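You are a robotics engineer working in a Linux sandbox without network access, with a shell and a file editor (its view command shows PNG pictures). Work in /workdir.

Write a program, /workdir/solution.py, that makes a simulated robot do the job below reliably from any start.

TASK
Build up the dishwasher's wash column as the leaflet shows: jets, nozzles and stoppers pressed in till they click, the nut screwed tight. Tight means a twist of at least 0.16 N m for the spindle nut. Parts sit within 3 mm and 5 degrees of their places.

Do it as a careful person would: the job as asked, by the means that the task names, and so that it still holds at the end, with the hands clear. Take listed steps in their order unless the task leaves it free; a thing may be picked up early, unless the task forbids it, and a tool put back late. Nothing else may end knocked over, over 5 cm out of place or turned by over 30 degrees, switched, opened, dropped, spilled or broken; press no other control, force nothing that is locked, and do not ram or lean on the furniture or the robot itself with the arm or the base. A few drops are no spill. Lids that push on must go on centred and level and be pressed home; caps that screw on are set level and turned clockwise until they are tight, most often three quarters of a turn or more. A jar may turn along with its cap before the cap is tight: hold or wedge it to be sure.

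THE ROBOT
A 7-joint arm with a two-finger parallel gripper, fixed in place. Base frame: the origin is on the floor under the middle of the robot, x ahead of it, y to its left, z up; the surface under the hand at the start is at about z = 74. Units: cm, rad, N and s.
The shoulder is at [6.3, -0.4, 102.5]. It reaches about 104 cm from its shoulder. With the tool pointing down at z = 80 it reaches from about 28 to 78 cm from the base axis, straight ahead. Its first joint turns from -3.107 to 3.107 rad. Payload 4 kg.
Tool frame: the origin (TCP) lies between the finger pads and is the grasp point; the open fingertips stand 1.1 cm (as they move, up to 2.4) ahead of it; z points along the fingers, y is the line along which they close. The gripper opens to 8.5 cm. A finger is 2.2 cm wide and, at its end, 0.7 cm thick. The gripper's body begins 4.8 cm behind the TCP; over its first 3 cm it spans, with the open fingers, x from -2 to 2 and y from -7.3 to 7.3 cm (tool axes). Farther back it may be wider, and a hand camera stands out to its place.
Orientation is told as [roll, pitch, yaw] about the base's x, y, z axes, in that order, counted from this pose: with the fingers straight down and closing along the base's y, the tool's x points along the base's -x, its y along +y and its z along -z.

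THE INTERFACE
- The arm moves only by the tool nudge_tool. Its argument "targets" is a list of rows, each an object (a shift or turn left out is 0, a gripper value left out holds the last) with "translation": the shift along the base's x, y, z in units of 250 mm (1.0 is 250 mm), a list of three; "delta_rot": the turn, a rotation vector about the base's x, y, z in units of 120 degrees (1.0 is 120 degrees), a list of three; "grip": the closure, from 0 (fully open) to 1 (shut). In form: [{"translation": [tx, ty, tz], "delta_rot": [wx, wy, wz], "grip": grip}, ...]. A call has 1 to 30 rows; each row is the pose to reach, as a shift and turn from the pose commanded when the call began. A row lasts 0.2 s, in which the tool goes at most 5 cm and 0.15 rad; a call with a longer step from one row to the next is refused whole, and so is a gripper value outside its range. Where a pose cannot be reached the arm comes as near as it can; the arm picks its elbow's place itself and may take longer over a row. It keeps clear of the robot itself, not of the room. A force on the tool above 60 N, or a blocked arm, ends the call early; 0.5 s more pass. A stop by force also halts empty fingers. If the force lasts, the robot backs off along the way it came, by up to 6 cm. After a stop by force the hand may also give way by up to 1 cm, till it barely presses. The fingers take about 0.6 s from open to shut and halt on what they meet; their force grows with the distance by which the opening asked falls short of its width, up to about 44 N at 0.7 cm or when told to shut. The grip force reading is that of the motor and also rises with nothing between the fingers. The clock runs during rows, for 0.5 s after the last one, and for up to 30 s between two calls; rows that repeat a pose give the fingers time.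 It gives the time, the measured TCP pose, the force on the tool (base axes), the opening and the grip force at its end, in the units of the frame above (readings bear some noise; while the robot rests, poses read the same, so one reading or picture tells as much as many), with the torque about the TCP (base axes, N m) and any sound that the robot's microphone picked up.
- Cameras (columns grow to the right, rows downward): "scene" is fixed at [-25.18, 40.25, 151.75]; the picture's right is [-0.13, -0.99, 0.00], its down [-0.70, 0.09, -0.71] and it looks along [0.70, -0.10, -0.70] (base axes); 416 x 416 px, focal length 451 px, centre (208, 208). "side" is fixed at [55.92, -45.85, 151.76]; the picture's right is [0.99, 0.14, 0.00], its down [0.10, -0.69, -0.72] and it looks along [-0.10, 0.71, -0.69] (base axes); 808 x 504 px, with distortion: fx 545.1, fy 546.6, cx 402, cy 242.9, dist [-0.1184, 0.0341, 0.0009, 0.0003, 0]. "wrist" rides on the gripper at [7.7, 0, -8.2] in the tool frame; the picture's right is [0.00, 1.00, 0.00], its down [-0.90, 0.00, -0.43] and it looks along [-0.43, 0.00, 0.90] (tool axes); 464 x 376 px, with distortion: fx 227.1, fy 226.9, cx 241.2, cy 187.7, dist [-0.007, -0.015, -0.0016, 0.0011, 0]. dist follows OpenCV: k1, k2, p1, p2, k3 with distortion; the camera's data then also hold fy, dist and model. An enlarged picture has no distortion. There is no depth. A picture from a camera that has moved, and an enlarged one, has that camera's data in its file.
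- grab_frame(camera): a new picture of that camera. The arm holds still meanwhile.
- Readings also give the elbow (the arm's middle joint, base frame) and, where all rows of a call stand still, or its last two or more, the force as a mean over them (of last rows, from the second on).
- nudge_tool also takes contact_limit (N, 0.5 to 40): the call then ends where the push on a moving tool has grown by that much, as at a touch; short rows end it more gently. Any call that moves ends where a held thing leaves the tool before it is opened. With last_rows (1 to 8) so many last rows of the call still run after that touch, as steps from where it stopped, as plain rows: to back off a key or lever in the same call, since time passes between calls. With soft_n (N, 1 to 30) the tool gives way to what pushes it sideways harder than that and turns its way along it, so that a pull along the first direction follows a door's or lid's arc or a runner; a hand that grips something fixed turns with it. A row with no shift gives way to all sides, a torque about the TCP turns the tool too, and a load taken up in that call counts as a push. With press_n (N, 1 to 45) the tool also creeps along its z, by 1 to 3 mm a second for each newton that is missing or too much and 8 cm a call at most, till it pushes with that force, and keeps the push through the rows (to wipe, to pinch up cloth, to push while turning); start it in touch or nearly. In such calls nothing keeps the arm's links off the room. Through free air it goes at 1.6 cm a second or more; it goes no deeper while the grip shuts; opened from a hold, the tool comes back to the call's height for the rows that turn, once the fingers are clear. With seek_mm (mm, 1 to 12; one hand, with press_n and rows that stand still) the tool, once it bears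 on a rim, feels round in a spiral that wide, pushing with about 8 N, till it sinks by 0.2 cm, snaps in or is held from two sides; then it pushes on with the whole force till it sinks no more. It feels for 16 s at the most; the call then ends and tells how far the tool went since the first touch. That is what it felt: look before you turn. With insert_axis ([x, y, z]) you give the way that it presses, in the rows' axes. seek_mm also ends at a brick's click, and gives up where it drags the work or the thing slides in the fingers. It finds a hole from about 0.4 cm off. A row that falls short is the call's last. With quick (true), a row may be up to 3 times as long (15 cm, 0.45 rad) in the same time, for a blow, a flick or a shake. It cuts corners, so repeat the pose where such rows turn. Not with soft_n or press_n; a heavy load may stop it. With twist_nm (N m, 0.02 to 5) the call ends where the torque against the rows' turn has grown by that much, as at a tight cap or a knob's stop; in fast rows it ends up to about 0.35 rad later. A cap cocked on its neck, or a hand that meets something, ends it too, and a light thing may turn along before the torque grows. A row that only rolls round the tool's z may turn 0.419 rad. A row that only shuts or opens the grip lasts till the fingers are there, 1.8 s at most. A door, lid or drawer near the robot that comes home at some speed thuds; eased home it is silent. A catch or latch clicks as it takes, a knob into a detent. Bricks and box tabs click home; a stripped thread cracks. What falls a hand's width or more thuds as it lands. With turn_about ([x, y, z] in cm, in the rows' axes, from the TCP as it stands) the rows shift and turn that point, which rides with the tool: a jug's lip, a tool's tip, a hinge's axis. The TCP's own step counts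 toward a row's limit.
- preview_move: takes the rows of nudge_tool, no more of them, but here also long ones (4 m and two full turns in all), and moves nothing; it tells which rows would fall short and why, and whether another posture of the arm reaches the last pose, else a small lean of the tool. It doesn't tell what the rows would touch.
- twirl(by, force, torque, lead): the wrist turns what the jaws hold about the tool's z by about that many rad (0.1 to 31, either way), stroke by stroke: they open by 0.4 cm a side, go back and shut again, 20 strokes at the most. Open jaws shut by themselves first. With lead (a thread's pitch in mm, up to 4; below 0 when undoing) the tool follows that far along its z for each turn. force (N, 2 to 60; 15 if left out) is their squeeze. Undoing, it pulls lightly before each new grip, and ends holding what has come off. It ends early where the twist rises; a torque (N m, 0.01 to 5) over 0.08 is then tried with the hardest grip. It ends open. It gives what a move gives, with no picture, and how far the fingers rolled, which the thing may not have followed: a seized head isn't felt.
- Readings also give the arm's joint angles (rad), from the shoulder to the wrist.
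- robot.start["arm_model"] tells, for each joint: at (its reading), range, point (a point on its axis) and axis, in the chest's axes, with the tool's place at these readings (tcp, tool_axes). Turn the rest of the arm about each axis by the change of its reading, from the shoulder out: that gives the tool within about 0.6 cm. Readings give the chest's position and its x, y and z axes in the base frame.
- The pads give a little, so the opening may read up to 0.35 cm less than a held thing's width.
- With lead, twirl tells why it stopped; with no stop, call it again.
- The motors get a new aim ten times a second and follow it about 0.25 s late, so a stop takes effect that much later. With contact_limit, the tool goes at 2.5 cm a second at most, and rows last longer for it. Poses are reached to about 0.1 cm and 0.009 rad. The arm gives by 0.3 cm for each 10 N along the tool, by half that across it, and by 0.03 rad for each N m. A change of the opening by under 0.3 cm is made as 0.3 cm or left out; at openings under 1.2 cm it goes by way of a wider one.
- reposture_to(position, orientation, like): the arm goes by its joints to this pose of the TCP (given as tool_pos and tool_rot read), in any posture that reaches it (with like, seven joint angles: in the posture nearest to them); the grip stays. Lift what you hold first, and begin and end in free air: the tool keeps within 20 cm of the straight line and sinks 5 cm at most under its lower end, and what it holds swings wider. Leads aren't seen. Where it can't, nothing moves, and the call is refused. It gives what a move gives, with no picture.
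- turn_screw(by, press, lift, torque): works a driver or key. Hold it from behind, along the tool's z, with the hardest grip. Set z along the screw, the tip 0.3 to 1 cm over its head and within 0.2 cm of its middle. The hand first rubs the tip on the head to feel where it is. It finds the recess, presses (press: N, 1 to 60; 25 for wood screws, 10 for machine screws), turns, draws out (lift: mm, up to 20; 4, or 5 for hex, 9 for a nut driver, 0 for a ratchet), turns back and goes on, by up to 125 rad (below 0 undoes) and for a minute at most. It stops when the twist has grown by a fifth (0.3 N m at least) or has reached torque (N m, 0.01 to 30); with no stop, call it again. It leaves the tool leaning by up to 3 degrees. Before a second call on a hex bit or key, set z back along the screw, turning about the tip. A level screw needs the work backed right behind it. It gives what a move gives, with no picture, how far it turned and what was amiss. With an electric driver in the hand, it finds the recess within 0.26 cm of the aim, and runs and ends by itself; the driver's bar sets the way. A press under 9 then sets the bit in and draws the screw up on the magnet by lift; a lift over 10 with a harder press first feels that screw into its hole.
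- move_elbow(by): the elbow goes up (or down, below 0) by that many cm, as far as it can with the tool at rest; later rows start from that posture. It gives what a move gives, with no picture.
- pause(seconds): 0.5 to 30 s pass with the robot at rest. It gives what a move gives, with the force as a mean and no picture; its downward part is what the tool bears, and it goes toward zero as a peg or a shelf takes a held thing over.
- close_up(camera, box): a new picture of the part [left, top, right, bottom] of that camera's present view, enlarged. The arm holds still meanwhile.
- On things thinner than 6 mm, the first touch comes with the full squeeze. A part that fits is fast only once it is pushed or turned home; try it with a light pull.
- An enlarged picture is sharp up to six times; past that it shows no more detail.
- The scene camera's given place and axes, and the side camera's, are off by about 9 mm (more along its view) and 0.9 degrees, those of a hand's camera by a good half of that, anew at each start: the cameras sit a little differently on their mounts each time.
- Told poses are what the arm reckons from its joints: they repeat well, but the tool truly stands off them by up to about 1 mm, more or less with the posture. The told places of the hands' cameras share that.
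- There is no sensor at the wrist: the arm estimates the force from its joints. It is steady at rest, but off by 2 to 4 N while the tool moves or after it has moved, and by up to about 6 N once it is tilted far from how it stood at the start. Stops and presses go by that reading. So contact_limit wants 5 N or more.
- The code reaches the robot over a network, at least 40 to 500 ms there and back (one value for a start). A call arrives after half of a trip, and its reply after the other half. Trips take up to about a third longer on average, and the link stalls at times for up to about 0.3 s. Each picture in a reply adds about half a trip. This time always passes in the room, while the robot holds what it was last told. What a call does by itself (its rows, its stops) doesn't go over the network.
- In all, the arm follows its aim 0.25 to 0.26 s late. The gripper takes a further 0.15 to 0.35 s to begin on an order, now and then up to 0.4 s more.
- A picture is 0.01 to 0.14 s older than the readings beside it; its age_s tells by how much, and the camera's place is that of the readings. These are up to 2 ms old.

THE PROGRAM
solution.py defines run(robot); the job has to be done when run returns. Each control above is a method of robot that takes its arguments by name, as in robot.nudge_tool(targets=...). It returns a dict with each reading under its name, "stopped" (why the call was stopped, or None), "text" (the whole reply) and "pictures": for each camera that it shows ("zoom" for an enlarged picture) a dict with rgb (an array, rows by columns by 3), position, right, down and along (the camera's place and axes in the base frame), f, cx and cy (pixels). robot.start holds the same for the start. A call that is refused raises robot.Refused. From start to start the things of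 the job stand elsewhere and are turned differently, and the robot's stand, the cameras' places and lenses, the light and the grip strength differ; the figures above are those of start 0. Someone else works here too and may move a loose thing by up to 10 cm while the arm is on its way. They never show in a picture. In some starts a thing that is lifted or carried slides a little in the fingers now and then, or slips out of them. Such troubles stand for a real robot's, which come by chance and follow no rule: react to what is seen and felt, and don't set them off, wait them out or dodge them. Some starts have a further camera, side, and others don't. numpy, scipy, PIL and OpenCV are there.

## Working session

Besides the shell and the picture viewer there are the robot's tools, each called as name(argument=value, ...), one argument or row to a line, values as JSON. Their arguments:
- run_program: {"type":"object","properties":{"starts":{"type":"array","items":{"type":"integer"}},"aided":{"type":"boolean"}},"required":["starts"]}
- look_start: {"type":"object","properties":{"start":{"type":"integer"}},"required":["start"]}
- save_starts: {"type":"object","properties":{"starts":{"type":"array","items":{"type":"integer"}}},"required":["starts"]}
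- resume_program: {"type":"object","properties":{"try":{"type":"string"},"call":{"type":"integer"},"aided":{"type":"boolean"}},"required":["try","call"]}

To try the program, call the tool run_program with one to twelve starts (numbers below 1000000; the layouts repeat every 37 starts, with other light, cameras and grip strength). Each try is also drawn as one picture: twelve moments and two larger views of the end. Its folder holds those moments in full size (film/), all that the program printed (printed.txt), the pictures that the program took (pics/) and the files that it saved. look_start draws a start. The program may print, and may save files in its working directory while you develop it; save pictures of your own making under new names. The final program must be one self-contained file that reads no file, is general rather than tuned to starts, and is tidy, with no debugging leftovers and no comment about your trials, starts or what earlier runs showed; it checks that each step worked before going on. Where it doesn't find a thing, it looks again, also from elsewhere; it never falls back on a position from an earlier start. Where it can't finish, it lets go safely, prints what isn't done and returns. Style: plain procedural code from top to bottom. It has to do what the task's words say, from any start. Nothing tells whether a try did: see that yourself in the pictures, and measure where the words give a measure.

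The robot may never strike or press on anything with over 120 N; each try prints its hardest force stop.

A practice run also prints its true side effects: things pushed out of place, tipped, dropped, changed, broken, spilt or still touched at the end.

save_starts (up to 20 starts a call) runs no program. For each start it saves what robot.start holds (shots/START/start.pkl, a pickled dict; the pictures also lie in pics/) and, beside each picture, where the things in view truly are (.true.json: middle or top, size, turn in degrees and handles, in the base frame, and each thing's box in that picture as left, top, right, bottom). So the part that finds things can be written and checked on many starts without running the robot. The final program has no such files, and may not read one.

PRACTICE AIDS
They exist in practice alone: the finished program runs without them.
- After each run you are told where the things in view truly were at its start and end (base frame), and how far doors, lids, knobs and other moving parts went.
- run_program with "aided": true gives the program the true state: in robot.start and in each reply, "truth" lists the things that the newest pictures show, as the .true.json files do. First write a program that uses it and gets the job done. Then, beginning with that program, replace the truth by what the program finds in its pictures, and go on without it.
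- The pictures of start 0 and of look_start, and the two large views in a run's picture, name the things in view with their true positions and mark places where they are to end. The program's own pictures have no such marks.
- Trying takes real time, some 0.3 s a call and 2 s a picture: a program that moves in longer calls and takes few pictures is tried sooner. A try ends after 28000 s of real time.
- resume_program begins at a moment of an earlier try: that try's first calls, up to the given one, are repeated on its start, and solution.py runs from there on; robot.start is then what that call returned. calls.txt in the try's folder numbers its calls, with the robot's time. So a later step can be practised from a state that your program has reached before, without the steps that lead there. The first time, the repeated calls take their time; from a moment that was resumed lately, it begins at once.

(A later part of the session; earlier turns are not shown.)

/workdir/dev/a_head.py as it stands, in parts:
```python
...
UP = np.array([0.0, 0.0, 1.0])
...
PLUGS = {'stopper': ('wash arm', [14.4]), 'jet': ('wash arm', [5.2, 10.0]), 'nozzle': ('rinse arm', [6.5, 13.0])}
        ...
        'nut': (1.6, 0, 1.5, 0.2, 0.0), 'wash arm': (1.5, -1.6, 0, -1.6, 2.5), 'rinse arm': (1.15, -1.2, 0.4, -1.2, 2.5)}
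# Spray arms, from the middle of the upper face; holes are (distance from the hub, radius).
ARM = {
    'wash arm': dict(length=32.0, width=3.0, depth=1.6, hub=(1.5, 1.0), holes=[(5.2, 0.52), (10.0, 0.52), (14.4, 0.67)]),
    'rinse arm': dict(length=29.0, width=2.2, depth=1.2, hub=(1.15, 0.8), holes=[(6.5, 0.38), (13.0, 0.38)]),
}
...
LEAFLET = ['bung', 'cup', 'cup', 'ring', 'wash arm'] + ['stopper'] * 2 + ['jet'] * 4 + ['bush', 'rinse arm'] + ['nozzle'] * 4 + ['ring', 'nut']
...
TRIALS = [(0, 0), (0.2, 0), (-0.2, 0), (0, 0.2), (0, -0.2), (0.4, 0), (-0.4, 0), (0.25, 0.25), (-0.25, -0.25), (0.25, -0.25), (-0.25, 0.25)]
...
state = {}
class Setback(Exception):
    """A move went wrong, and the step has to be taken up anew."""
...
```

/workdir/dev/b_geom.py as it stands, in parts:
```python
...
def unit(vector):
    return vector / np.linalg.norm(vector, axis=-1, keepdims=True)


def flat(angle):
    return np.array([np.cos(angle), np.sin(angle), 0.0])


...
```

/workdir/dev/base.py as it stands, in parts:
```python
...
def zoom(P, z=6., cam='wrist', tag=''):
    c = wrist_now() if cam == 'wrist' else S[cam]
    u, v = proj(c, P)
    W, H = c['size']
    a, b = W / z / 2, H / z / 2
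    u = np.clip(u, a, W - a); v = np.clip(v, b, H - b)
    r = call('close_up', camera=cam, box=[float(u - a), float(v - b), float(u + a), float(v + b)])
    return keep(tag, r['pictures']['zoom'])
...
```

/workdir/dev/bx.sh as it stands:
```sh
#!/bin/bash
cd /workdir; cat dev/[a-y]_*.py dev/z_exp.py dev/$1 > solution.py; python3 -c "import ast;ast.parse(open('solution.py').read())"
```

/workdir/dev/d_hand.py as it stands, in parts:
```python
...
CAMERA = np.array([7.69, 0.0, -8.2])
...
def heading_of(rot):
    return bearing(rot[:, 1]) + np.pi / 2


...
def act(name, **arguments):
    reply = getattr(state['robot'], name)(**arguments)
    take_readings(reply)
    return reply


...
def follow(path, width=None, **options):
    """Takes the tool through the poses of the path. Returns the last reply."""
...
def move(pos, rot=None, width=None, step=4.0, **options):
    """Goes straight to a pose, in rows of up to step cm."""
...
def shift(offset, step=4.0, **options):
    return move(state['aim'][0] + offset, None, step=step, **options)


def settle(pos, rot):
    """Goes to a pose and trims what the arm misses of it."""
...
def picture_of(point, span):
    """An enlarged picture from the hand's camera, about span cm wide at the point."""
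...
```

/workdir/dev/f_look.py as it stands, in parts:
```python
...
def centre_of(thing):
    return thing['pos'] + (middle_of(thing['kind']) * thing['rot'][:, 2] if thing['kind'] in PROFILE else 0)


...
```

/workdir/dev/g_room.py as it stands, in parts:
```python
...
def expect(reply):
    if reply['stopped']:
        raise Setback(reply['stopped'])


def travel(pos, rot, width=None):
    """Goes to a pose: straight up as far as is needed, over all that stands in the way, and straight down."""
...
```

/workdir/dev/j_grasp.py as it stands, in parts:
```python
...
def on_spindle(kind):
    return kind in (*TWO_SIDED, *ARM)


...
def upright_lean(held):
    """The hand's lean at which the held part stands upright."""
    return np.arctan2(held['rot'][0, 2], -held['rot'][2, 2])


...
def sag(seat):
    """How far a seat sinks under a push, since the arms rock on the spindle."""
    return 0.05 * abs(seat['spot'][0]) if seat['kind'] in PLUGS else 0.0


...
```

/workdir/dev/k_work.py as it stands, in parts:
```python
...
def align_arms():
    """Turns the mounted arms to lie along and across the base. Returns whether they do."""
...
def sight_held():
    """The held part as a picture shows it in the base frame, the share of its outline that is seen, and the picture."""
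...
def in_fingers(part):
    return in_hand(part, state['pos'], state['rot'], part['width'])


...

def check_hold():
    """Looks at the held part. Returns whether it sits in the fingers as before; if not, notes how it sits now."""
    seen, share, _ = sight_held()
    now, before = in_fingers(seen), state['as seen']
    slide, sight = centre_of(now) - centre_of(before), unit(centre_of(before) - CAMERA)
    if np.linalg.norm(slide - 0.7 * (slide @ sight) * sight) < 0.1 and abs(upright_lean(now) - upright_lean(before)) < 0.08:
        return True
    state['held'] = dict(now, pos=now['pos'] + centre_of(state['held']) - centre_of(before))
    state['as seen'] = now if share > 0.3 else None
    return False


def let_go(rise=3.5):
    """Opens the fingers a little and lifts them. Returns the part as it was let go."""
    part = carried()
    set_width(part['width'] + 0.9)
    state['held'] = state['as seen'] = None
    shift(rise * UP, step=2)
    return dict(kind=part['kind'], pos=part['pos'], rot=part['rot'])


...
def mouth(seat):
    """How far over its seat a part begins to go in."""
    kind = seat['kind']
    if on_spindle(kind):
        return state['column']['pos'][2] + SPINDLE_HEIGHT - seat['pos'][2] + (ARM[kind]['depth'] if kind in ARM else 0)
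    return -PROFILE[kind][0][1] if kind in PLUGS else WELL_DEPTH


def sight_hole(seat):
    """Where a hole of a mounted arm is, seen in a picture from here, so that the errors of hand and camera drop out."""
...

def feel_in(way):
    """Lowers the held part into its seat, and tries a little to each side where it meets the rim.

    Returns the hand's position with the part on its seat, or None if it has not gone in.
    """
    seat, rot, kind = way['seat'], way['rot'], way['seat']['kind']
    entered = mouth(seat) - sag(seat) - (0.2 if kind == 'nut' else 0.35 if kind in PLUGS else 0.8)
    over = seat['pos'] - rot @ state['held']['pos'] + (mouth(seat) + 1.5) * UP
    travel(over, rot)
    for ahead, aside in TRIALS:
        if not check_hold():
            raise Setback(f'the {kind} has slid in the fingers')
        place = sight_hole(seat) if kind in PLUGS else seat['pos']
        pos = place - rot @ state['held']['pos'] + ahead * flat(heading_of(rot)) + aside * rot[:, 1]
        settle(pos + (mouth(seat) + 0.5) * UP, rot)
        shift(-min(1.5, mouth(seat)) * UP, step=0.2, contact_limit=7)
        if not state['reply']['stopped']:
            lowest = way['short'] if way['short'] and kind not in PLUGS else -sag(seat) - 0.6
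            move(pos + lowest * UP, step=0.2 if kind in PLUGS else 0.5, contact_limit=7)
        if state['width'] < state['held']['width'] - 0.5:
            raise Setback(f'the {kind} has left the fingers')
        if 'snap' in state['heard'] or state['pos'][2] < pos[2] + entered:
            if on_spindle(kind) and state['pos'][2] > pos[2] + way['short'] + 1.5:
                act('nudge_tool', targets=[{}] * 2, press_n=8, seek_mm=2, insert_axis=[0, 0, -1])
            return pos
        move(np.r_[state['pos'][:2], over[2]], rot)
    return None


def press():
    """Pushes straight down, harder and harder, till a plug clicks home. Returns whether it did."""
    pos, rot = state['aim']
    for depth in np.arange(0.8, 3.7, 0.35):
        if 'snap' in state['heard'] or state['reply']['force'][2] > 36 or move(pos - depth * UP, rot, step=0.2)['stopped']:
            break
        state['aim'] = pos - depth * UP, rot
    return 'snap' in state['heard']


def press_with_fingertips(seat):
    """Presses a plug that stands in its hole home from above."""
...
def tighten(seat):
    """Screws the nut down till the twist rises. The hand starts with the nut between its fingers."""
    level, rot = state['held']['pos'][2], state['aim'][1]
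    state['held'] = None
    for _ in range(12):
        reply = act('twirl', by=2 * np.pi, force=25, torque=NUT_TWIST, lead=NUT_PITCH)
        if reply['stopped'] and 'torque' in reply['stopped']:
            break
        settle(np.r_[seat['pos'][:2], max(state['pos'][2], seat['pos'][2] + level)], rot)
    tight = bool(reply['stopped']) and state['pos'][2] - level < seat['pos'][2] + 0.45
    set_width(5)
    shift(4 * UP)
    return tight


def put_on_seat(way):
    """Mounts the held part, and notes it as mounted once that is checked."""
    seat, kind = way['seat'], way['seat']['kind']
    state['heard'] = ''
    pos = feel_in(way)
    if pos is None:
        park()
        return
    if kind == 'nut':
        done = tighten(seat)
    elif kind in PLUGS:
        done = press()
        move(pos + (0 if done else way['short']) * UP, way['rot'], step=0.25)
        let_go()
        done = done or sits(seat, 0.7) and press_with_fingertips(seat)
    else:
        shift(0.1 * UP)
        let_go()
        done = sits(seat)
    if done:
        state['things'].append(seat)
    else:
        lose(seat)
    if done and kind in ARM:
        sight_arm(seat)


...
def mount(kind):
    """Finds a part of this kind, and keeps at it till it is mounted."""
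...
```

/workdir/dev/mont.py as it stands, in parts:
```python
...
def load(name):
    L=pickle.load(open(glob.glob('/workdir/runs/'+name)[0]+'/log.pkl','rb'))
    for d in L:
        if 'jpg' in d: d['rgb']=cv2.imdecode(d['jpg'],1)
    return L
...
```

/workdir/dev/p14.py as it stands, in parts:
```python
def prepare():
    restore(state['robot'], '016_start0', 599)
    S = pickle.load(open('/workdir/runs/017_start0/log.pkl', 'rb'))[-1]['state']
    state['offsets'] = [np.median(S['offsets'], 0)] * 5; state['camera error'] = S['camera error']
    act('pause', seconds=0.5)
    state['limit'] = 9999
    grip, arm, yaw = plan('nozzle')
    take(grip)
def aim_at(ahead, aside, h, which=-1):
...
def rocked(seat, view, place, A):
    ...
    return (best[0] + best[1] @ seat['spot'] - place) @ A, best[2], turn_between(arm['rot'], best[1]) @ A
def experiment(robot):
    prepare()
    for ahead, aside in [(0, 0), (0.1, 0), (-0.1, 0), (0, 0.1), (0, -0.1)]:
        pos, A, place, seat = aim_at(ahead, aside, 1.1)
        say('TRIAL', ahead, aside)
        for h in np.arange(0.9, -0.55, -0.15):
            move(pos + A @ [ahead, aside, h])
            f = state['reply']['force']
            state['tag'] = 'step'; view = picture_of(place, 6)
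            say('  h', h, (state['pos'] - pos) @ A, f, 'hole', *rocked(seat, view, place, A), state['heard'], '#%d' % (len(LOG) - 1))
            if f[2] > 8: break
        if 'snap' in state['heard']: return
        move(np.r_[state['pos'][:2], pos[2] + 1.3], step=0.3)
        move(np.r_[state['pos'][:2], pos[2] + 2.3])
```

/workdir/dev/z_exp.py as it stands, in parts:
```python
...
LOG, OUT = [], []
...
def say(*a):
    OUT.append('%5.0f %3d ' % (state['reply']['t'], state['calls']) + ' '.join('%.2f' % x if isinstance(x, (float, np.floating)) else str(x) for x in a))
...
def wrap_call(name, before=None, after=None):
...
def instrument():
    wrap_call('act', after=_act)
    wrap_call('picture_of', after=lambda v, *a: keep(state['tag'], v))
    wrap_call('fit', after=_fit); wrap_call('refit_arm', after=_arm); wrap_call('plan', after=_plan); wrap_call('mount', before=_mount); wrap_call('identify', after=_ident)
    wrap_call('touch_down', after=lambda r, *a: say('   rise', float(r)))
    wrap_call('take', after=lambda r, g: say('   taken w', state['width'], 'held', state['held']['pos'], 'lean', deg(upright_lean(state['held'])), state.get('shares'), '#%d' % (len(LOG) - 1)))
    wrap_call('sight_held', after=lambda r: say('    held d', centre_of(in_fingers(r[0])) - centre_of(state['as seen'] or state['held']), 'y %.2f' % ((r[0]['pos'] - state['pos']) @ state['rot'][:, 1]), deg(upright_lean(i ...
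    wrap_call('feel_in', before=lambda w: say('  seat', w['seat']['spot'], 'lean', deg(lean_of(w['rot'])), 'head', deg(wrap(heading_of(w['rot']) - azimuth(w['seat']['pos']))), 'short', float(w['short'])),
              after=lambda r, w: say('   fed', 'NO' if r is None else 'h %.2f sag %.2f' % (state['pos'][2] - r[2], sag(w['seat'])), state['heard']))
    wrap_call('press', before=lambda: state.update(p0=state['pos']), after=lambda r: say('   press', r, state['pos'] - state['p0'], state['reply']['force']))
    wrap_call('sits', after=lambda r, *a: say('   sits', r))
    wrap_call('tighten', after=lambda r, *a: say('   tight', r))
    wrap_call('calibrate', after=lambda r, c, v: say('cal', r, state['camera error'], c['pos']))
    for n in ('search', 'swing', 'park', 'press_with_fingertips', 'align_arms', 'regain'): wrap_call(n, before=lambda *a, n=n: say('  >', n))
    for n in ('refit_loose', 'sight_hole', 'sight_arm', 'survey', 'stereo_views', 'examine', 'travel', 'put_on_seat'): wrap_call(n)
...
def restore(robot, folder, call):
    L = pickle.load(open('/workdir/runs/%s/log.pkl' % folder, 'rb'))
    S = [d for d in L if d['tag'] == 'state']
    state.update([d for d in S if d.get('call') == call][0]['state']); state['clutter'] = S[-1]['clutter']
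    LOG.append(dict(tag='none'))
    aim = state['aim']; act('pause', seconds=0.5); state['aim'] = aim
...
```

```bash
cd /workdir/dev; grep -v "arm rinse" ../runs/021_start0/out.txt | cut -c1-170
```

```text
  856 601   plan nozzle seat [66.48 12.88 75.69] tilt 0 lean 0 0 head 18 w 1.40 2.80 cost 0.55 0.00 short 0 
  860 603     fit refit_loose nozzle share 0.92 d [ 0.01 -0.01  0.11] turn [0. 0. 0.] #1
  870 611     held d [ 0.09  0.   -0.15] y -0.00 -0 [0.72, 0.72] #2
  871 612    taken w 1.40 held [-0.03  0.    2.52] lean -0 [0.96, 0.72, 0.72] #2
  881 619 TRIAL 0 0
  882 621   h 0.90 [-0.08  0.02  0.88] [1.1, 0.9, 1.0] hole [0.   0.03 0.13] 1.00 [-0.01 -0.    0.  ]  #4
  883 623   h 0.75 [-0.06  0.02  0.76] [1.5, -0.6, -0.1] hole [-0.91  0.    0.09] 0.89 [-0.01 -0.01 -0.07]  #5
  884 625   h 0.60 [-0.06  0.03  0.55] [0.8, 0.1, -0.2] hole [-0.92  0.   -0.15] 0.94 [ 0.01 -0.01 -0.07]  #6
  886 627   h 0.45 [-0.04  0.05  0.43] [0.6, 0.9, 0.4] hole [-0.9  0.  -0.3] 1.00 [ 0.02 -0.01 -0.07]  #7
  887 629   h 0.30 [-0.03  0.06  0.32] [0.8, 0.4, -0.5] hole [-0.9  -0.   -0.43] 0.95 [ 0.03 -0.   -0.07]  #8
  888 631   h 0.15 [-0.02  0.05  0.07] [2.2, 0.4, -0.3] hole [-0.89 -0.01 -0.62] 1.00 [ 0.05 -0.   -0.07]  #9
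  890 633   h -0.00 [-0.    0.05  0.04] [1.8, 0.5, 0.2] hole [-0.88 -0.01 -0.65] 1.00 [ 0.05 -0.   -0.07]  #10
  891 635   h -0.15 [ 0.02  0.06 -0.05] [1.1, 0.8, 2.7] hole [-0.86 -0.01 -0.75] 1.00 [ 0.06  0.   -0.07]  #11
  892 637   h -0.30 [ 0.02  0.04 -0.09] [1.0, 0.0, 3.5] hole [-0.85 -0.02 -0.77] 0.90 [ 0.06 -0.   -0.07]  #12
  894 639   h -0.45 [ 0.05  0.05 -0.2 ] [-0.3, -0.8, 6.2] hole [-0.44  0.03  0.03] 0.56 [-0.    0.   -0.03]  #13
  899 644 TRIAL 0.10 0
  900 646   h 0.90 [0.06 0.01 0.89] [1.4, -0.2, -0.1] hole [0.03 0.07 0.1 ] 1.00 [-0.01 -0.   -0.  ]  #15
  901 648   h 0.75 [ 0.05 -0.    0.72] [0.2, 0.1, 1.1] hole [1.24 0.01 0.08] 0.89 [-0.01 -0.01  0.09]  #16
  903 650   h 0.60 [0.1  0.01 0.6 ] [0.7, 0.5, -0.2] hole [ 1.26 -0.02 -0.91] 0.52 [0.07 0.   0.09]  #17
  904 652   h 0.45 [0.08 0.04 0.5 ] [1.4, -0.2, 1.0] hole [ 1.25  0.01 -0.19] 0.72 [ 0.01 -0.    0.09]  #18
  905 654   h 0.30 [0.13 0.03 0.27] [1.1, -0.4, 1.1] hole [ 1.26 -0.05 -1.26] 0.46 [0.09 0.   0.09]  #19
  907 656   h 0.15 [0.11 0.03 0.2 ] [0.4, -0.6, 1.5] hole [ 1.24  0.   -0.45] 0.65 [ 0.03 -0.    0.09]  #20
  908 658   h -0.00 [0.12 0.02 0.03] [0.5, -1.2, 2.1] hole [ 1.24  0.   -0.59] 0.83 [0.04 0.   0.09]  #21
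  909 660   h -0.15 [ 0.15  0.03 -0.01] [0.2, -1.4, 2.7] hole [ 1.28 -0.01 -0.73] 0.90 [0.05 0.01 0.1 ]  #22
  911 662   h -0.30 [ 0.11 -0.   -0.12] [1.7, -1.3, 5.8] hole [ 1.25 -0.01 -0.8 ] 1.00 [0.06 0.01 0.09]  #23
  912 664   h -0.45 [ 0.13  0.01 -0.26] [1.3, 0.0, 9.0] hole [ 1.25 -0.01 -0.78] 0.66 [ 0.06 -0.    0.09]  #24
  917 669 TRIAL -0.10 0
  918 671   h 0.90 [-0.05  0.02  0.84] [-0.1, -0.1, 0.3] hole [0.01 0.08 0.07] 1.00 [-0.01 -0.   -0.  ]  #26
  920 673   h 0.75 [-0.04 -0.02  0.8 ] [0.0, -1.1, 1.6] hole [-0.88  0.05  0.06] 0.95 [-0.01 -0.   -0.07]  #27
  921 675   h 0.60 [-0.05  0.01  0.57] [-0.6, -0.3, 1.4] hole [-0.92  0.04 -0.22] 0.95 [ 0.01 -0.   -0.07]  #28
  922 677   h 0.45 [-0.04  0.    0.47] [0.2, 0.1, 1.5] hole [-0.91  0.04 -0.31] 0.95 [ 0.02  0.   -0.07]  #29
  924 679   h 0.30 [-0.05 -0.01  0.24] [1.4, 0.2, 0.4] hole [-0.92  0.04 -0.49] 0.95 [ 0.03 -0.   -0.07]  #30
  925 681   h 0.15 [-0.03  0.    0.16] [1.8, -0.3, 1.0] hole [-0.93  0.03 -0.59] 0.90 [ 0.04 -0.   -0.07]  #31
  926 683   h -0.00 [-0.   -0.01 -0.  ] [0.7, -0.8, 1.4] hole [-0.9   0.03 -0.7 ] 1.00 [ 0.05 -0.   -0.07]  #32
  928 685   h -0.15 [ 0.   -0.01 -0.03] [0.7, -1.0, 2.4] hole [-0.89  0.03 -0.72] 1.00 [ 0.05 -0.   -0.07]  #33
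  929 687   h -0.30 [-0.    0.01 -0.13] [0.7, -1.1, 3.8] hole [-0.91  0.02 -0.87] 0.90 [ 0.06 -0.   -0.07]  #34
  930 689   h -0.45 [-0.01 -0.02 -0.23] [-0.1, 0.6, 9.0] hole [-0.89  0.02 -0.9 ] 0.95 [ 0.07 -0.   -0.07]  #35
  937 695 TRIAL 0 0.10
  938 697   h 0.90 [0.04 0.04 0.95] [1.3, -0.9, 0.4] hole [0.04 0.08 0.15] 1.00 [-0.02 -0.   -0.  ]  #37
  939 699   h 0.75 [0.06 0.08 0.71] [1.4, -0.1, 1.2] hole [ 1.01  0.02 -0.79] 0.51 [ 0.06 -0.    0.07]  #38
  941 701   h 0.60 [0.05 0.07 0.66] [1.5, -0.8, 1.1] hole [ 0.99  0.02 -0.85] 0.47 [0.06 0.   0.07]  #39
  942 703   h 0.45 [0.04 0.03 0.49] [1.5, -0.1, -0.6] hole [ 1.02  0.01 -1.03] 0.46 [ 0.08 -0.    0.08]  #40
  944 705   h 0.30 [0.04 0.06 0.29] [0.7, -0.8, 0.9] hole [ 0.9   0.04 -0.38] 0.78 [0.03 0.   0.07]  #41
  945 707   h 0.15 [0.03 0.04 0.19] [0.6, -0.8, 1.4] hole [ 0.49  0.07 -0.48] 0.39 [ 0.03 -0.    0.03]  #42
  946 709   h -0.00 [0.06 0.06 0.02] [-0.2, -0.3, 1.8] hole [ 0.91  0.04 -0.61] 0.85 [ 0.04 -0.    0.07]  #43
  948 711   h -0.15 [ 0.08  0.06 -0.03] [0.5, 0.1, 3.0] hole [ 0.94  0.04 -0.67] 0.95 [ 0.05 -0.    0.07]  #44
  949 713   h -0.30 [ 0.11  0.05 -0.07] [0.3, -0.3, 4.0] hole [ 0.97  0.03 -0.79] 0.95 [0.06 0.   0.07]  #45
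  950 715   h -0.45 [ 0.06  0.02 -0.21] [1.0, 0.7, 8.2] hole [ 0.93  0.03 -0.86] 0.86 [0.06 0.   0.07]  #46
  957 721 TRIAL 0 -0.10
  958 723   h 0.90 [ 0.01 -0.08  0.97] [0.6, 0.1, 0.3] hole [-0.    0.07  0.1 ] 0.98 [-0.01 -0.   -0.  ]  #48
  960 725   h 0.75 [ 0.   -0.11  0.76] [1.5, 0.7, -0.3] hole [-0.    0.07  0.09] 1.00 [-0.01 -0.   -0.  ]  #49
  961 727   h 0.60 [ 0.03 -0.09  0.67] [2.0, 0.4, 0.3] hole [0.07 0.07 0.03] 0.54 [-0.01  0.    0.  ]  #50
  962 729   h 0.45 [ 0.04 -0.1   0.43] [1.6, 0.4, 0.6] hole [ 0.4   0.07 -0.14] 0.85 [0.01 0.   0.03]  #51
  963 731   h 0.30 [ 0.03 -0.08  0.36] [1.2, 0.0, 0.6] hole [ 0.4   0.06 -0.26] 0.99 [0.02 0.   0.03]  #52
  965 733   h 0.15 [ 0.05 -0.09  0.15] [1.5, 0.6, 0.6] hole [ 0.51  0.05 -0.48] 0.57 [ 0.03 -0.    0.04]  #53
  966 735   h -0.00 [ 0.04 -0.08  0.07] [1.7, -0.1, 0.0] hole [ 0.42  0.05 -0.66] 0.78 [0.05 0.   0.03]  #54
  967 737   h -0.15 [ 0.04 -0.11 -0.03] [0.7, -0.4, 3.6] hole [ 0.42  0.05 -0.73] 0.70 [ 0.05 -0.    0.03]  #55
  969 739   h -0.30 [-0.   -0.09 -0.11] [1.5, -0.4, 5.4] hole [ 0.38  0.04 -0.86] 0.85 [ 0.06 -0.    0.03]  #56
  970 741   h -0.45 [-0.   -0.11 -0.26] [0.4, 0.0, 9.8] hole [ 0.47  0.03 -0.98] 0.59 [ 0.07 -0.    0.03]  #57
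  973 743 DONE
```

```bash
cd /workdir; ls; ls runs | head -80; ls *.png | head -50; cat shots/0/pics/*side*.true.json | head -60
```

```text
dev
m.png
m1.png
m_scene0.png
m_scene1.png
pics
runs
shots
solution.py
start0
002_start0
003_start0
004_start0
004_start12
004_start19
004_start3
004_start4
004_start6
005_start0
006_start0
007_start0
008_start0
009_start0
010_start0
010_start1
010_start13
010_start17
010_start2
010_start5
010_start7
010_start9
011_start0
011_start12
011_start19
011_start2
011_start5
011_start7
011_start8
011_start9
012_start1
012_start10
012_start11
012_start12
012_start13
012_start2
012_start3
012_start4
012_start5
012_start6
013_start0
013_start10
013_start3
014_start3
015_start10
016_start0
016_start10
016_start3
017_start0
017_start10
017_start12
017_start4
018_start0
019_start0
020_start0
021_start0
m.png
m1.png
m_scene0.png
m_scene1.png
{"time_s": 0.0, "things": [{"name": "wash column", "centre": [47.8, 27.4, 81.1], "size": [20.0, 14.0, 14.3], "yaw": -149.0, "tilt": 0, "foot_top_z": [74.0, 88.3], "box": [350, 213, 475, 311]}, {"name": "filter cup", "centre": [43.0, 50.9, 76.1], "size": [4.3, 4.3, 3.4], "yaw": -135.0, "tilt": 0, "foot_top_z": [74.4, 77.8], "box": [394, 175, 414, 198]}, {"name": "filter cup", "centre": [68.7, 26.2, 76.1], "size": [4.3, 4.3, 3.4], "yaw": 156.0, "tilt": 0, "foot_top_z": [74.4, 77.8], "box": [509, 265, 535, 294]}, {"name": "drain bung", "centre": [72.8, 19.1, 76.2], "size": [2.6, 2.6, 3.6], "yaw": -45.0, "tilt": 0, "foot_top_z": [74.4, 78.0], "box": [538, 299, 554, 321]}, {"name": "slip ring", "centre": [25.4, 33.2, 74.8], "size": [3.2, 3.0, 0.8], "yaw": -45.0, "tilt": 0, "foot_top_z": [74.4, 75.2], "box": [300, 229, 316, 243]}, {"name": "slip ring", "centre": [55.4, 9.6, 74.8], "size": [3.2, 3.0, 0.8], "yaw":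 82.0, "tilt": 0, "foot_top_z": [74.4, 75.2], "box": [433, 339, 452, 357]}, {"name": "spacer bush", "centre": [31.7, 37.2, 75.2], "size": [2.4, 2.3, 1.6], "yaw": 13.0, "tilt": 0, "foot_top_z": [74.4, 76.0], "box": [335, 219, 347, 232]}, {"name": "wash arm", "centre": [24.4, 51.3, 76.5], "size": [32.0, 3.0, 2.6], "yaw": 45.0, "tilt": 0, "foot_top_z": [75.2, 77.8], "box": [257, 150, 384, 212]}, {"name": "rinse arm", "centre": [78.0, 14.7, 76.2], "size": [29.0, 2.2, 2.0], "yaw": -142.0, "tilt": 2, "foot_top_z": [74.7, 77.7], "box": [505, 298, 638, 377]}, {"name": "wash jet", "centre": [12.6, 46.7, 74.8], "size": [1.6, 1.6, 2.2], "yaw": 125.0, "tilt": 90, "foot_top_z": [73.9, 75.7], "box": [264, 187, 275, 194]}, {"name": "wash jet", "centre": [19.1, 35.5, 75.2], "size": [1.6, 1.6, 2.2], "yaw": 27.0, "tilt": 90, "foot_top_z": [74.3, 76.1], "box": [277, 220, 286, 230]}, {"name": "wash jet", "centre": [27.6, 44.6, 75.7], "size": [1.6, 1.6, 2.2], "yaw": -45.0, "tilt": 0, "foot_top_z": [74.6, 76.8], "box": [327, 195, 334, 203]}, {"name": "wash jet", "centre": [18.4, 52.6, 74.8], "size": [1.6, 1.6, 2.2], "yaw": -125.0, "tilt": 90, "foot_top_z": [74.0, 75.6], "box": [297, 173, 306, 180]}, {"name": "arm stopper", "centre": [36.3, 49.1, 75.4], "size": [2.0, 2.0, 2.1], "yaw": 53.0, "tilt": 0, "foot_top_z": [74.4, 76.5], "box": [369, 186, 378, 196]}, {"name": "arm stopper", "centre": [38.2, 55.2, 75.6], "size": [2.0, 2.0, 2.1], "yaw": -45.0, "tilt": 0, "foot_top_z": [74.6, 76.7], "box": [381, 170, 390, 178]}, {"name": "rinse nozzle", "centre": [63.4, 0.0, 75.1], "size": [1.4, 1.4, 2.2], "yaw": 143.0, "tilt": 90, "foot_top_z": [74.3, 75.9], "box": [481, 397, 493, 410]}]}
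```

View /workdir/start0/pics/000_side.png

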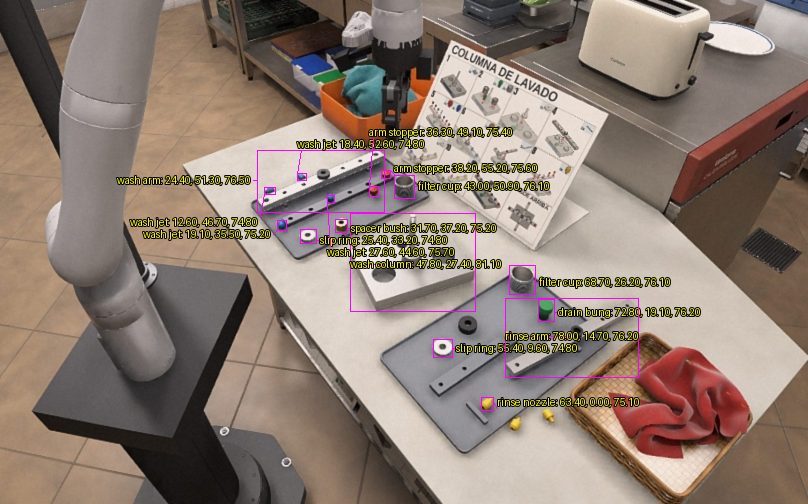

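```bash
cd /workdir; ls pics | head; ls runs/002_start0 runs/002_start0/pics | head -40; ls runs/003_start0/pics | head -30
```

```text
runs/002_start0:
calls.txt
film
film.png
pics
printed.txt
solution.py

runs/002_start0/pics:
000_scene.json
000_scene.png
000_side.json
000_side.png
000_wrist.json
000_wrist.png
001_zoom.json
001_zoom.png
002_zoom.json
002_zoom.png
003_zoom.json
003_zoom.png
004_zoom.json
004_zoom.png
005_zoom.json
005_zoom.png
006_zoom.json
006_zoom.png
007_zoom.json
007_zoom.png
008_zoom.json
008_zoom.png
009_zoom.json
009_zoom.png
000_scene.json
000_scene.png
000_side.json
000_side.png
000_wrist.json
000_wrist.png
001_wrist.json
001_wrist.png
004_wrist.json
004_wrist.png
005_zoom.json
005_zoom.png
006_zoom.json
006_zoom.png
010_wrist.json
010_wrist.png
011_zoom.json
011_zoom.png
012_zoom.json
012_zoom.png
015_wrist.json
015_wrist.png
016_zoom.json
016_zoom.png
017_zoom.json
017_zoom.png
021_wrist.json
021_wrist.png
022_zoom.json
022_zoom.png
```

```bash
cd /workdir; python3 -c "
import cv2,glob,numpy as np
fs=sorted(glob.glob('runs/002_start0/pics/*zoom.png'))
print(len(fs),[cv2.imread(f).shape for f in fs[:12]])
ims=[cv2.resize(cv2.imread(f),(300,220)) for f in fs[:12]]
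while len(ims)%4: ims.append(np.zeros_like(ims[0]))
cv2.imwrite('m.png',np.vstack([np.hstack(ims[i:i+4]) for i in range(0,len(ims),4)]))"
```

```text
9 [(507, 808, 3), (507, 808, 3), (507, 808, 3), (507, 808, 3), (507, 808, 3), (507, 808, 3), (507, 808, 3), (507, 808, 3), (380, 464, 3)]
```

View /workdir/m.png

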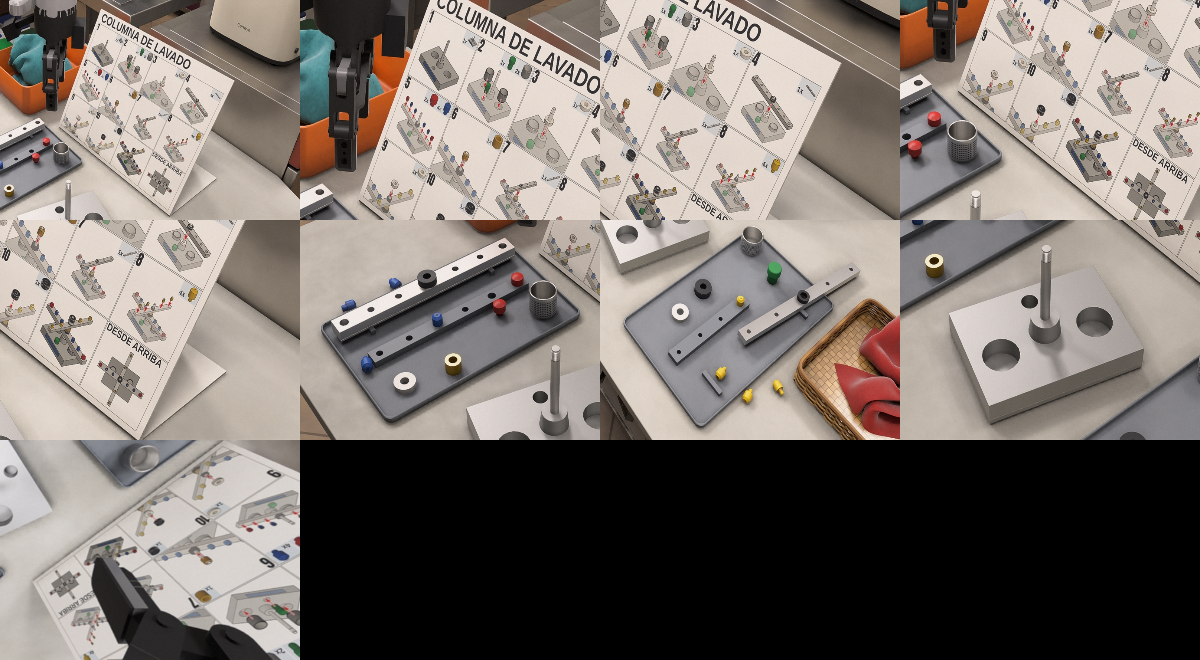

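```bash
cd /workdir/dev; python3 - <<'EOF'
s=open('p14.py').read()
s=s[:s.index('def experiment')]
open('p14h.py','w').write(s)
open('p15.py','w').write(s+'''def experiment(robot):
    prepare()
    for side, deep in [(0, -0.35), (0.1, -0.35), (-0.1, -0.35), (0, 0.3), (0.05, -0.1)]:
        pos, A, place, seat = aim_at(side, -0.8, 1.1)
        say('TRIAL', side, deep)
        move(pos + A @ [side, -0.8, deep], step=0.2)
        aim = pos + A @ [side, -0.8, deep], state['aim'][1]
        for r in (-0.8, -0.5, -0.3, -0.2, -0.1, 0, 0.1, 0.2):
            move(state['aim'][0] + A @ [0, r - ((state['pos'] - pos) @ A)[1], 0] * 1.0 + (pos[2] + deep - state['aim'][0][2]) * UP)
            f = state['reply']['force']
            state['tag'] = 'step'; view = picture_of(place, 6)
            say('  r', r, (state['pos'] - pos) @ A, f @ A, 'hole', *rocked(seat, view, place, A), state['heard'], '#%d' % (len(LOG) - 1))
        move(np.r_[state['aim'][0][:2], pos[2] - 0.9], step=0.2, contact_limit=5)
        say('  end', (state['pos'] - pos) @ A, state['reply']['force'] @ A, state['heard'])
        if 'snap' in state['heard']: return
        move(np.r_[state['pos'][:2], pos[2] + 1.3], step=0.3)
        move(np.r_[state['pos'][:2], pos[2] + 2.3])
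''')
EOF
./bx.sh p15.py
```

```text
(no output)
```

resume_program(
  try="016_start0",
  call=599,
)

```text
start 0: the program ran to its end; ended at 981 s after 136 calls; force stops 0; side effects: rinse nozzle3 is still touched; picture: runs/022_start0/film.png
truly, at the start (base frame, cm): wash column middle [47.8, 27.4, 81.1], turned -149.0 degrees; filter cup middle [43.0, 50.9, 76.1], turned -135.0 degrees; filter cup middle [68.7, 26.2, 76.1], turned 156.0 degrees; drain bung middle [72.8, 19.1, 76.2], turned -45.0 degrees; slip ring middle [25.4, 33.2, 74.8], turned -45.0 degrees; slip ring middle [55.4, 9.6, 74.8], turned 82.0 degrees; spacer bush middle [31.7, 37.2, 75.2], turned 13.0 degrees; wash arm middle [24.4, 51.3, 76.5], turned 45.0 degrees; rinse arm middle [78.0, 14.7, 76.2], turned -142.0 degrees; wash jet middle [12.6, 46.7, 74.8], turned 125.0 degrees; wash jet middle [19.1, 35.5, 75.2], turned 27.0 degrees; wash jet middle [27.6, 44.6, 75.7], turned -45.0 degrees; wash jet middle [18.4, 52.6, 74.8], turned -125.0 degrees; arm stopper middle [36.3, 49.1, 75.4], turned 53.0 degrees; arm stopper middle [38.2, 55.2, 75.6], turned -45.0 degrees; rinse nozzle middle [63.4, 0.0, 75.1], turned 143.0 degrees
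truly, at the end (base frame, cm): wash column middle [47.8, 27.4, 81.1], turned -149.0 degrees; filter cup middle [53.8, 29.7, 76.5], turned -172.0 degrees; filter cup middle [43.1, 23.3, 76.5], turned 93.0 degrees; drain bung middle [45.3, 31.3, 76.6], turned -32.0 degrees; slip ring middle [25.4, 33.3, 74.8], turned -45.0 degrees; slip ring middle [47.8, 27.5, 79.4], turned 62.0 degrees; spacer bush middle [47.8, 27.4, 83.2], turned -77.0 degrees; wash arm middle [47.8, 27.5, 81.1], turned 33.0 degrees; rinse arm middle [47.8, 27.5, 85.0], turned 113.0 degrees; wash jet middle [52.2, 30.3, 81.7], turned -71.0 degrees; wash jet middle [43.4, 24.7, 81.7], turned 58.0 degrees; wash jet middle [56.2, 32.9, 81.7], turned -59.0 degrees; wash jet middle [39.4, 22.1, 81.7], turned 160.0 degrees; arm stopper middle [35.6, 19.7, 81.6], turned -48.0 degrees; arm stopper middle [60.0, 35.3, 81.7], turned -12.0 degrees; rinse nozzle middle [63.4, 0.0, 75.1], turned 143.0 degrees
```

```bash
cd /workdir/dev; grep -v "arm rinse" ../runs/022_start0/out.txt | cut -c1-170
```

```text
  856 601   plan nozzle seat [66.48 12.88 75.69] tilt 0 lean 0 0 head 18 w 1.40 2.80 cost 0.55 0.00 short 0 
  861 603     fit refit_loose nozzle share 0.92 d [ 0.   -0.01  0.11] turn [0. 0. 0.] #1
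  869 609     held d [ 0.09  0.   -0.16] y -0.02 -0 [0.74, 0.74] #2
  870 610    taken w 1.40 held [-0.    0.    2.51] lean -0 [0.96, 0.74, 0.74] #2
  876 614 TRIAL 0 -0.35
  879 617   r -0.80 [ 0.11 -0.79 -0.13] [-0.47  1.58  7.9 ] hole [ 0.11  0.02 -0.87] 0.48 [ 0.06 -0.    0.01]  #4
  880 619   r -0.50 [ 0.14 -0.74 -0.19] [-0.08 -1.44 11.7 ] hole [ 0.05  0.01 -0.98] 0.27 [0.07 0.   0.  ]  #5
  881 621   r -0.30 [ 0.2  -0.62 -0.28] [ 0.66 -6.01 12.3 ] hole [ 0.47  0.   -0.99] 0.41 [ 0.07 -0.    0.04]  #6
  883 623   r -0.20 [ 0.16 -0.03 -0.36] [-0.23 -4.32 10.6 ] hole [ 0.62 -0.   -0.93] 0.49 [0.07 0.   0.05]  #7
  884 625   r -0.10 [ 0.15 -0.02 -0.36] [-0.55 -3.   10.3 ] hole [ 0.24  0.01 -0.97] 0.92 [0.07 0.   0.02]  #8
  885 627   r 0 [ 0.1   0.09 -0.53] [ 1.64 -2.17  8.6 ] hole [ 0.07  0.01 -0.95] 0.82 [0.07 0.   0.01]  #9
  887 629   r 0.10 [ 0.07  0.09 -0.5 ] [ 1.57 -2.44  7.1 ] hole [ 0.04  0.01 -0.92] 0.82 [0.07 0.   0.  ]  #10
  888 631   r 0.20 [ 0.06  0.08 -0.46] [ 2.7  -4.56  5.6 ] hole [ 0.09  0.02 -0.82] 1.00 [0.06 0.   0.01]  #11
  890 632    .step 5 p [54.66, 16.3, 87.33] F [0.6, 0.9, 3.1] w 1.40 44.00 stop stopped in row 3: the force on the tool changed by 
  890 632   end [ 0.18  0.13 -0.38] [ 0.98 -0.47  3.1 ] 
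  895 637 TRIAL 0.10 -0.35
  898 640   r -0.80 [ 0.31 -0.85 -0.17] [ 0.94 -0.01  8.3 ] hole [ 0.13  0.04 -0.87] 0.49 [0.06 0.   0.01]  #13
  900 642   r -0.50 [ 0.35 -0.81 -0.25] [ 1.86 -2.5   9.2 ] hole [-0.    0.04 -0.97] 0.38 [ 0.07  0.   -0.  ]  #14
  901 644   r -0.30 [ 0.31 -0.22 -0.33] [ 0.12 -4.25  9.2 ] hole [ 0.11  0.04 -0.98] 0.74 [0.07 0.   0.01]  #15
  902 646   r -0.20 [ 0.31 -0.21 -0.34] [ 0.07 -4.17  9.4 ] hole [ 0.1   0.04 -0.98] 0.74 [0.07 0.   0.01]  #16
  904 648   r -0.10 [ 0.31 -0.19 -0.35] [ 0.02 -5.25 10.  ] hole [ 0.12  0.04 -0.99] 0.71 [0.07 0.   0.01]  #17
  905 650   r 0 [ 0.27  0.14 -0.54] [ 1.44 -3.34  8.5 ] hole [ 0.4   0.04 -0.91] 0.65 [ 0.07 -0.    0.03]  #18
  906 652   r 0.10 [ 0.23  0.16 -0.49] [ 0.08 -2.06  5.7 ] hole [ 0.33  0.04 -0.89] 0.69 [ 0.06 -0.    0.03]  #19
  908 654   r 0.20 [ 0.21  0.19 -0.38] [ 0.35 -2.71  4.7 ] hole [ 0.15  0.05 -0.81] 0.82 [0.06 0.   0.01]  #20
  909 655   end [ 0.32  0.17 -0.6 ] [ 0.46 -2.3   7.7 ] 
  916 661 TRIAL -0.10 -0.35
  919 664   r -0.80 [-0.01 -0.84 -0.18] [0.39 0.12 8.6 ] hole [ 0.12  0.05 -0.92] 0.87 [ 0.07 -0.    0.01]  #22
  920 666   r -0.50 [ 0.02 -0.83 -0.26] [ 0.96 -3.87 10.  ] hole [ 0.16  0.04 -0.99] 0.83 [ 0.07 -0.    0.01]  #23
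  922 668   r -0.30 [ 0.01 -0.17 -0.33] [ 0.89 -3.56  9.4 ] hole [ 0.09  0.05 -0.91] 0.77 [0.07 0.   0.01]  #24
  923 670   r -0.20 [ 0.01 -0.16 -0.35] [ 0.97 -3.51  9.2 ] hole [ 0.1   0.05 -0.93] 0.77 [0.07 0.   0.01]  #25
  924 672   r -0.10 [ 0.01 -0.15 -0.35] [ 0.92 -3.42  9.2 ] hole [ 0.09  0.05 -0.93] 0.78 [0.07 0.01 0.01]  #26
  926 674   r 0 [ 0.02 -0.   -0.37] [ 1.16 -4.57  9.3 ] hole [ 0.1   0.04 -0.97] 0.77 [0.07 0.   0.01]  #27
  927 676   r 0.10 [ 0.05  0.02 -0.39] [ 1.68 -3.9   8.7 ] hole [ 0.15  0.04 -0.98] 0.69 [0.07 0.   0.01]  #28
  928 678   r 0.20 [-0.02  0.17 -0.55] [ 1.33 -4.46  6.9 ] hole [ 0.    0.05 -0.89] 1.00 [ 0.06  0.   -0.  ]  #29
  930 679   end [ 0.04  0.14 -0.74] [ 0.25 -3.48  9.  ] 
  939 687 TRIAL 0 0.30
  942 690   r -0.80 [ 0.02 -0.8   0.35] [1.11 0.88 0.9 ] hole [ 0.03  0.04 -0.37] 0.75 [0.03 0.   0.  ]  #31
  943 692   r -0.50 [-0.01 -0.54  0.32] [0.03 1.53 0.  ] hole [ 0.04  0.04 -0.41] 0.97 [ 0.03 -0.    0.  ]  #32
  944 694   r -0.30 [ 0.08 -0.32  0.3 ] [ 1.31 -0.85  0.1 ] hole [ 0.04  0.04 -0.31] 1.00 [ 0.02 -0.    0.  ]  #33
  946 696   r -0.20 [ 0.07 -0.14  0.33] [0.52 0.3  0.1 ] hole [ 0.02  0.05 -0.26] 1.00 [ 0.02 -0.    0.  ]  #34
  947 698   r -0.10 [ 0.07 -0.17  0.33] [ 0.38 -0.24  0.5 ] hole [ 0.01  0.04 -0.33] 1.00 [ 0.02 -0.    0.  ]  #35
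  948 700   r 0 [ 0.07 -0.01  0.32] [0.09 0.05 0.5 ] hole [-0.01  0.04 -0.22] 1.00 [ 0.01  0.   -0.  ]  #36
  950 702   r 0.10 [0.05 0.13 0.31] [ 0.75  0.9  -0.7 ] hole [-1.18 -0.01 -0.31] 0.94 [ 0.02 -0.   -0.09]  #37
  951 704   r 0.20 [0.   0.22 0.32] [0.53 0.08 0.2 ] hole [-1.21 -0.01 -0.29] 0.95 [ 0.02 -0.   -0.09]  #38
  954 705    .step 5 p [54.61, 16.13, 87.55] F [1.1, -0.7, 2.7] w 1.40 44.10 stop stopped in row 7: the force on the tool changed by 
  954 705   end [ 0.09  0.25 -0.16] [0.59 1.16 2.7 ] 
  962 713 TRIAL 0.05 -0.10
  965 716   r -0.80 [ 0.   -0.83 -0.11] [0.37 0.39 2.3 ] hole [ 0.01  0.06 -0.79] 0.93 [ 0.06 -0.   -0.  ]  #40
  967 718   r -0.50 [ 0.03 -0.43 -0.1 ] [0.27 1.78 0.4 ] hole [ 0.    0.06 -0.75] 1.00 [ 0.05 -0.   -0.  ]  #41
  968 720   r -0.30 [ 0.04 -0.34 -0.16] [ 0.87 -0.92  1.5 ] hole [-0.02  0.06 -0.81] 0.90 [ 0.06 -0.   -0.  ]  #42
  969 722   r -0.20 [ 0.03 -0.14 -0.12] [1.44 0.23 1.2 ] hole [-0.07  0.06 -0.76] 1.00 [ 0.05 -0.   -0.01]  #43
  971 724   r -0.10 [ 0.03 -0.15 -0.11] [1.37 0.86 1.1 ] hole [-0.06  0.06 -0.76] 1.00 [ 0.05 -0.   -0.01]  #44
  972 726   r 0 [ 0.02  0.08 -0.15] [0.51 0.79 0.2 ] hole [ 0.03  0.06 -0.69] 0.87 [ 0.05 -0.   -0.  ]  #45
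  973 728   r 0.10 [ 0.03  0.07 -0.15] [0.67 3.07 1.1 ] hole [ 0.03  0.06 -0.78] 0.87 [ 0.06 -0.    0.  ]  #46
  975 730   r 0.20 [-0.01  0.11 -0.12] [0.6  0.83 1.9 ] hole [-0.    0.06 -0.68] 0.93 [ 0.05 -0.   -0.  ]  #47
  977 731    .step 5 p [53.4, 15.71, 87.33] F [0.9, 1.1, 3.8] w 1.40 44.20 stop stopped in row 5: the force on the tool changed by 
  977 731   end [ 0.08  0.08 -0.4 ] [ 1.28 -0.62  3.8 ] 
  980 733 DONE
```

```bash
cd /workdir/dev; cat ed.py; python3 - <<'EOF'
s=open('k_work.py').read()
a=s.index('def feel_in(way):'); b=s.index('def press():')
new='''def feel_in(way):
    """Lowers the held part into its well or onto the spindle, and tries a little to each side where it meets the rim.

    Returns the hand's position with the part on its seat, or None if it has not gone in.
    """
    seat, rot, kind = way['seat'], way['rot'], way['seat']['kind']
    over = seat['pos'] - rot @ state['held']['pos'] + (mouth(seat) + 1.5) * UP
    travel(over, rot)
    for ahead, aside in TRIALS:
        check_hold()
        pos = seat['pos'] - rot @ state['held']['pos'] + ahead * flat(heading_of(rot)) + aside * rot[:, 1]
        settle(pos + (mouth(seat) + 0.5) * UP, rot)
        if not shift(-min(1.5, mouth(seat)) * UP, step=0.2, contact_limit=7)['stopped']:
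            move(pos + (way['short'] or -0.6) * UP, step=0.5, contact_limit=7)
        check_width()
        if state['pos'][2] < pos[2] + mouth(seat) - (0.2 if kind == 'nut' else 0.8):
            if on_spindle(kind) and state['pos'][2] > pos[2] + way['short'] + 1.5:
                act('nudge_tool', targets=[{}] * 2, press_n=8, seek_mm=2, insert_axis=[0, 0, -1])
            return pos
        move(np.r_[state['pos'][:2], over[2]], rot)
    return None


def bear_on(offsets):
    """Moves the hand by these offsets while it pushes down. Returns how high it would stand but for the give of what it pushes on."""
    pos, rot = state['aim']
    expect(follow([(pos + offset, rot) for offset in offsets]))
    state['aim'] = pos + offsets[-1], rot
    return state['pos'][2] + SPRING * state['reply']['force'][2]


def slide_in(way):
    """Sets the held plug down short of its hole, and draws it along the arm till it drops in.

    The push keeps the arm from spinning away. Returns the hand's position with the plug on its seat, or None.
    """
    seat, rot = way['seat'], way['rot']
    over = seat['pos'] - rot @ state['held']['pos'] + (mouth(seat) + 1.5) * UP
    travel(over, rot)
    for aside in (0, 0, 0.15, -0.15, 0.3, -0.3):
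        check_hold()
        pos = sight_hole(seat) - rot @ state['held']['pos']
        outward = unit(seat['mounted']['rot'] @ seat['spot'])
        start = pos - 0.5 * outward + aside * np.cross(UP, outward)
        settle(start + (mouth(seat) + 0.5) * UP, rot)
        if move(start + (mouth(seat) - sag(seat) - 0.7) * UP, step=0.2, contact_limit=6)['stopped']:
            before, past = bear_on([-0.12 * UP, -0.25 * UP]), (pos - state['pos']) @ outward
            after = bear_on(np.outer(np.r_[np.linspace(0, past + 0.45, 8)[1:], past + 0.45, past + 0.25, past + 0.1], outward))
            check_width()
            if 'snap' in state['heard'] or after < before - 0.2:
                return pos
        shift(1.5 * UP, step=0.3)
        move(np.r_[state['pos'][:2], over[2]], rot)
    return None


'''
s=s[:a]+new+s[b:]
a=s.index('def check_hold():'); b=s.index('def let_go(')
s=s[:a]+'''def check_width():
    if state['width'] < state['held']['width'] - 0.5:
        raise Setback(f'the {state["held"]["kind"]} has left the fingers')


def check_hold():
    """Makes sure by a picture that the held part sits in the fingers as before; if it does not, notes how it sits now."""
    seen, share, _ = sight_held()
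    now, before = in_fingers(seen), state['as seen']
    slide, sight = centre_of(now) - centre_of(before), unit(centre_of(before) - CAMERA)
    if np.linalg.norm(slide - 0.7 * (slide @ sight) * sight) > 0.1 or abs(upright_lean(now) - upright_lean(before)) > 0.08:
        state['held'] = dict(now, pos=now['pos'] + centre_of(state['held']) - centre_of(before))
        state['as seen'] = now if share > 0.3 else None
        raise Setback(f'the {now["kind"]} has slid in the fingers')


'''+s[b:]
s=s.replace("    pos = feel_in(way)\n","    pos = slide_in(way) if kind in PLUGS else feel_in(way)\n")
open('k_work.py','w').write(s)
s=open('j_grasp.py').read()
s=s.replace("return 0.05 * abs(seat['spot'][0]) if seat['kind'] in PLUGS else 0.0","return ARM[PLUGS[seat['kind']][0]]['rock'] * abs(seat['spot'][0]) if seat['kind'] in PLUGS else 0.0")
open('j_grasp.py','w').write(s)
s=open('a_head.py').read()
s=s.replace("hub=(1.5, 1.0), holes","hub=(1.5, 1.0), rock=0.05, holes").replace("hub=(1.15, 0.8), holes","hub=(1.15, 0.8), rock=0.067, holes")
s=s.replace("# Spray arms, from the middle of the upper face; holes are (distance from the hub, radius).","# Spray arms, from the middle of the upper face; rock is how far they tilt on the spindle, holes are (distance from the hub, radius).")
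s=s.replace("NUT_TWIST,","# How far the end of an arm gives for each newton.\nSPRING = 0.027\nNUT_TWIST,")
open('a_head.py','w').write(s)
s=open('z_exp.py').read()
s=s.replace("    wrap_call('feel_in', before","    wrap_call('bear_on', after=lambda r, o: say('    bear', float(r), state['pos'], state['reply']['force']))\n    for n in ('feel_in', 'slide_in'): wrap_call(n, before")
open('z_exp.py','w').write(s)
EOF
cat > p16.py <<'EOF'
def experiment(robot):
    restore(state['robot'], '016_start0', 599)
    S = pickle.load(open('/workdir/runs/017_start0/log.pkl', 'rb'))[-1]['state']
    state['offsets'] = [np.median(S['offsets'], 0)] * 5; state['camera error'] = S['camera error']
    act('pause', seconds=0.5)
    for kind in LEAFLET[-6:]:
        if kind == 'nut':
            align_arms()
        mount(kind)
    say('aligned', align_arms())
EOF
./bx.sh p16.py
```

```text
def sub(f,a,b):
    s=open(f).read(); assert s.count(a)==1,(f,a,s.count(a)); open(f,'w').write(s.replace(a,b))
def cut(f,start,end,new):
    s=open(f).read(); i=s.index(start); j=s.index(end,i+1) if end else len(s); open(f,'w').write(s[:i]+new+s[j:])
```

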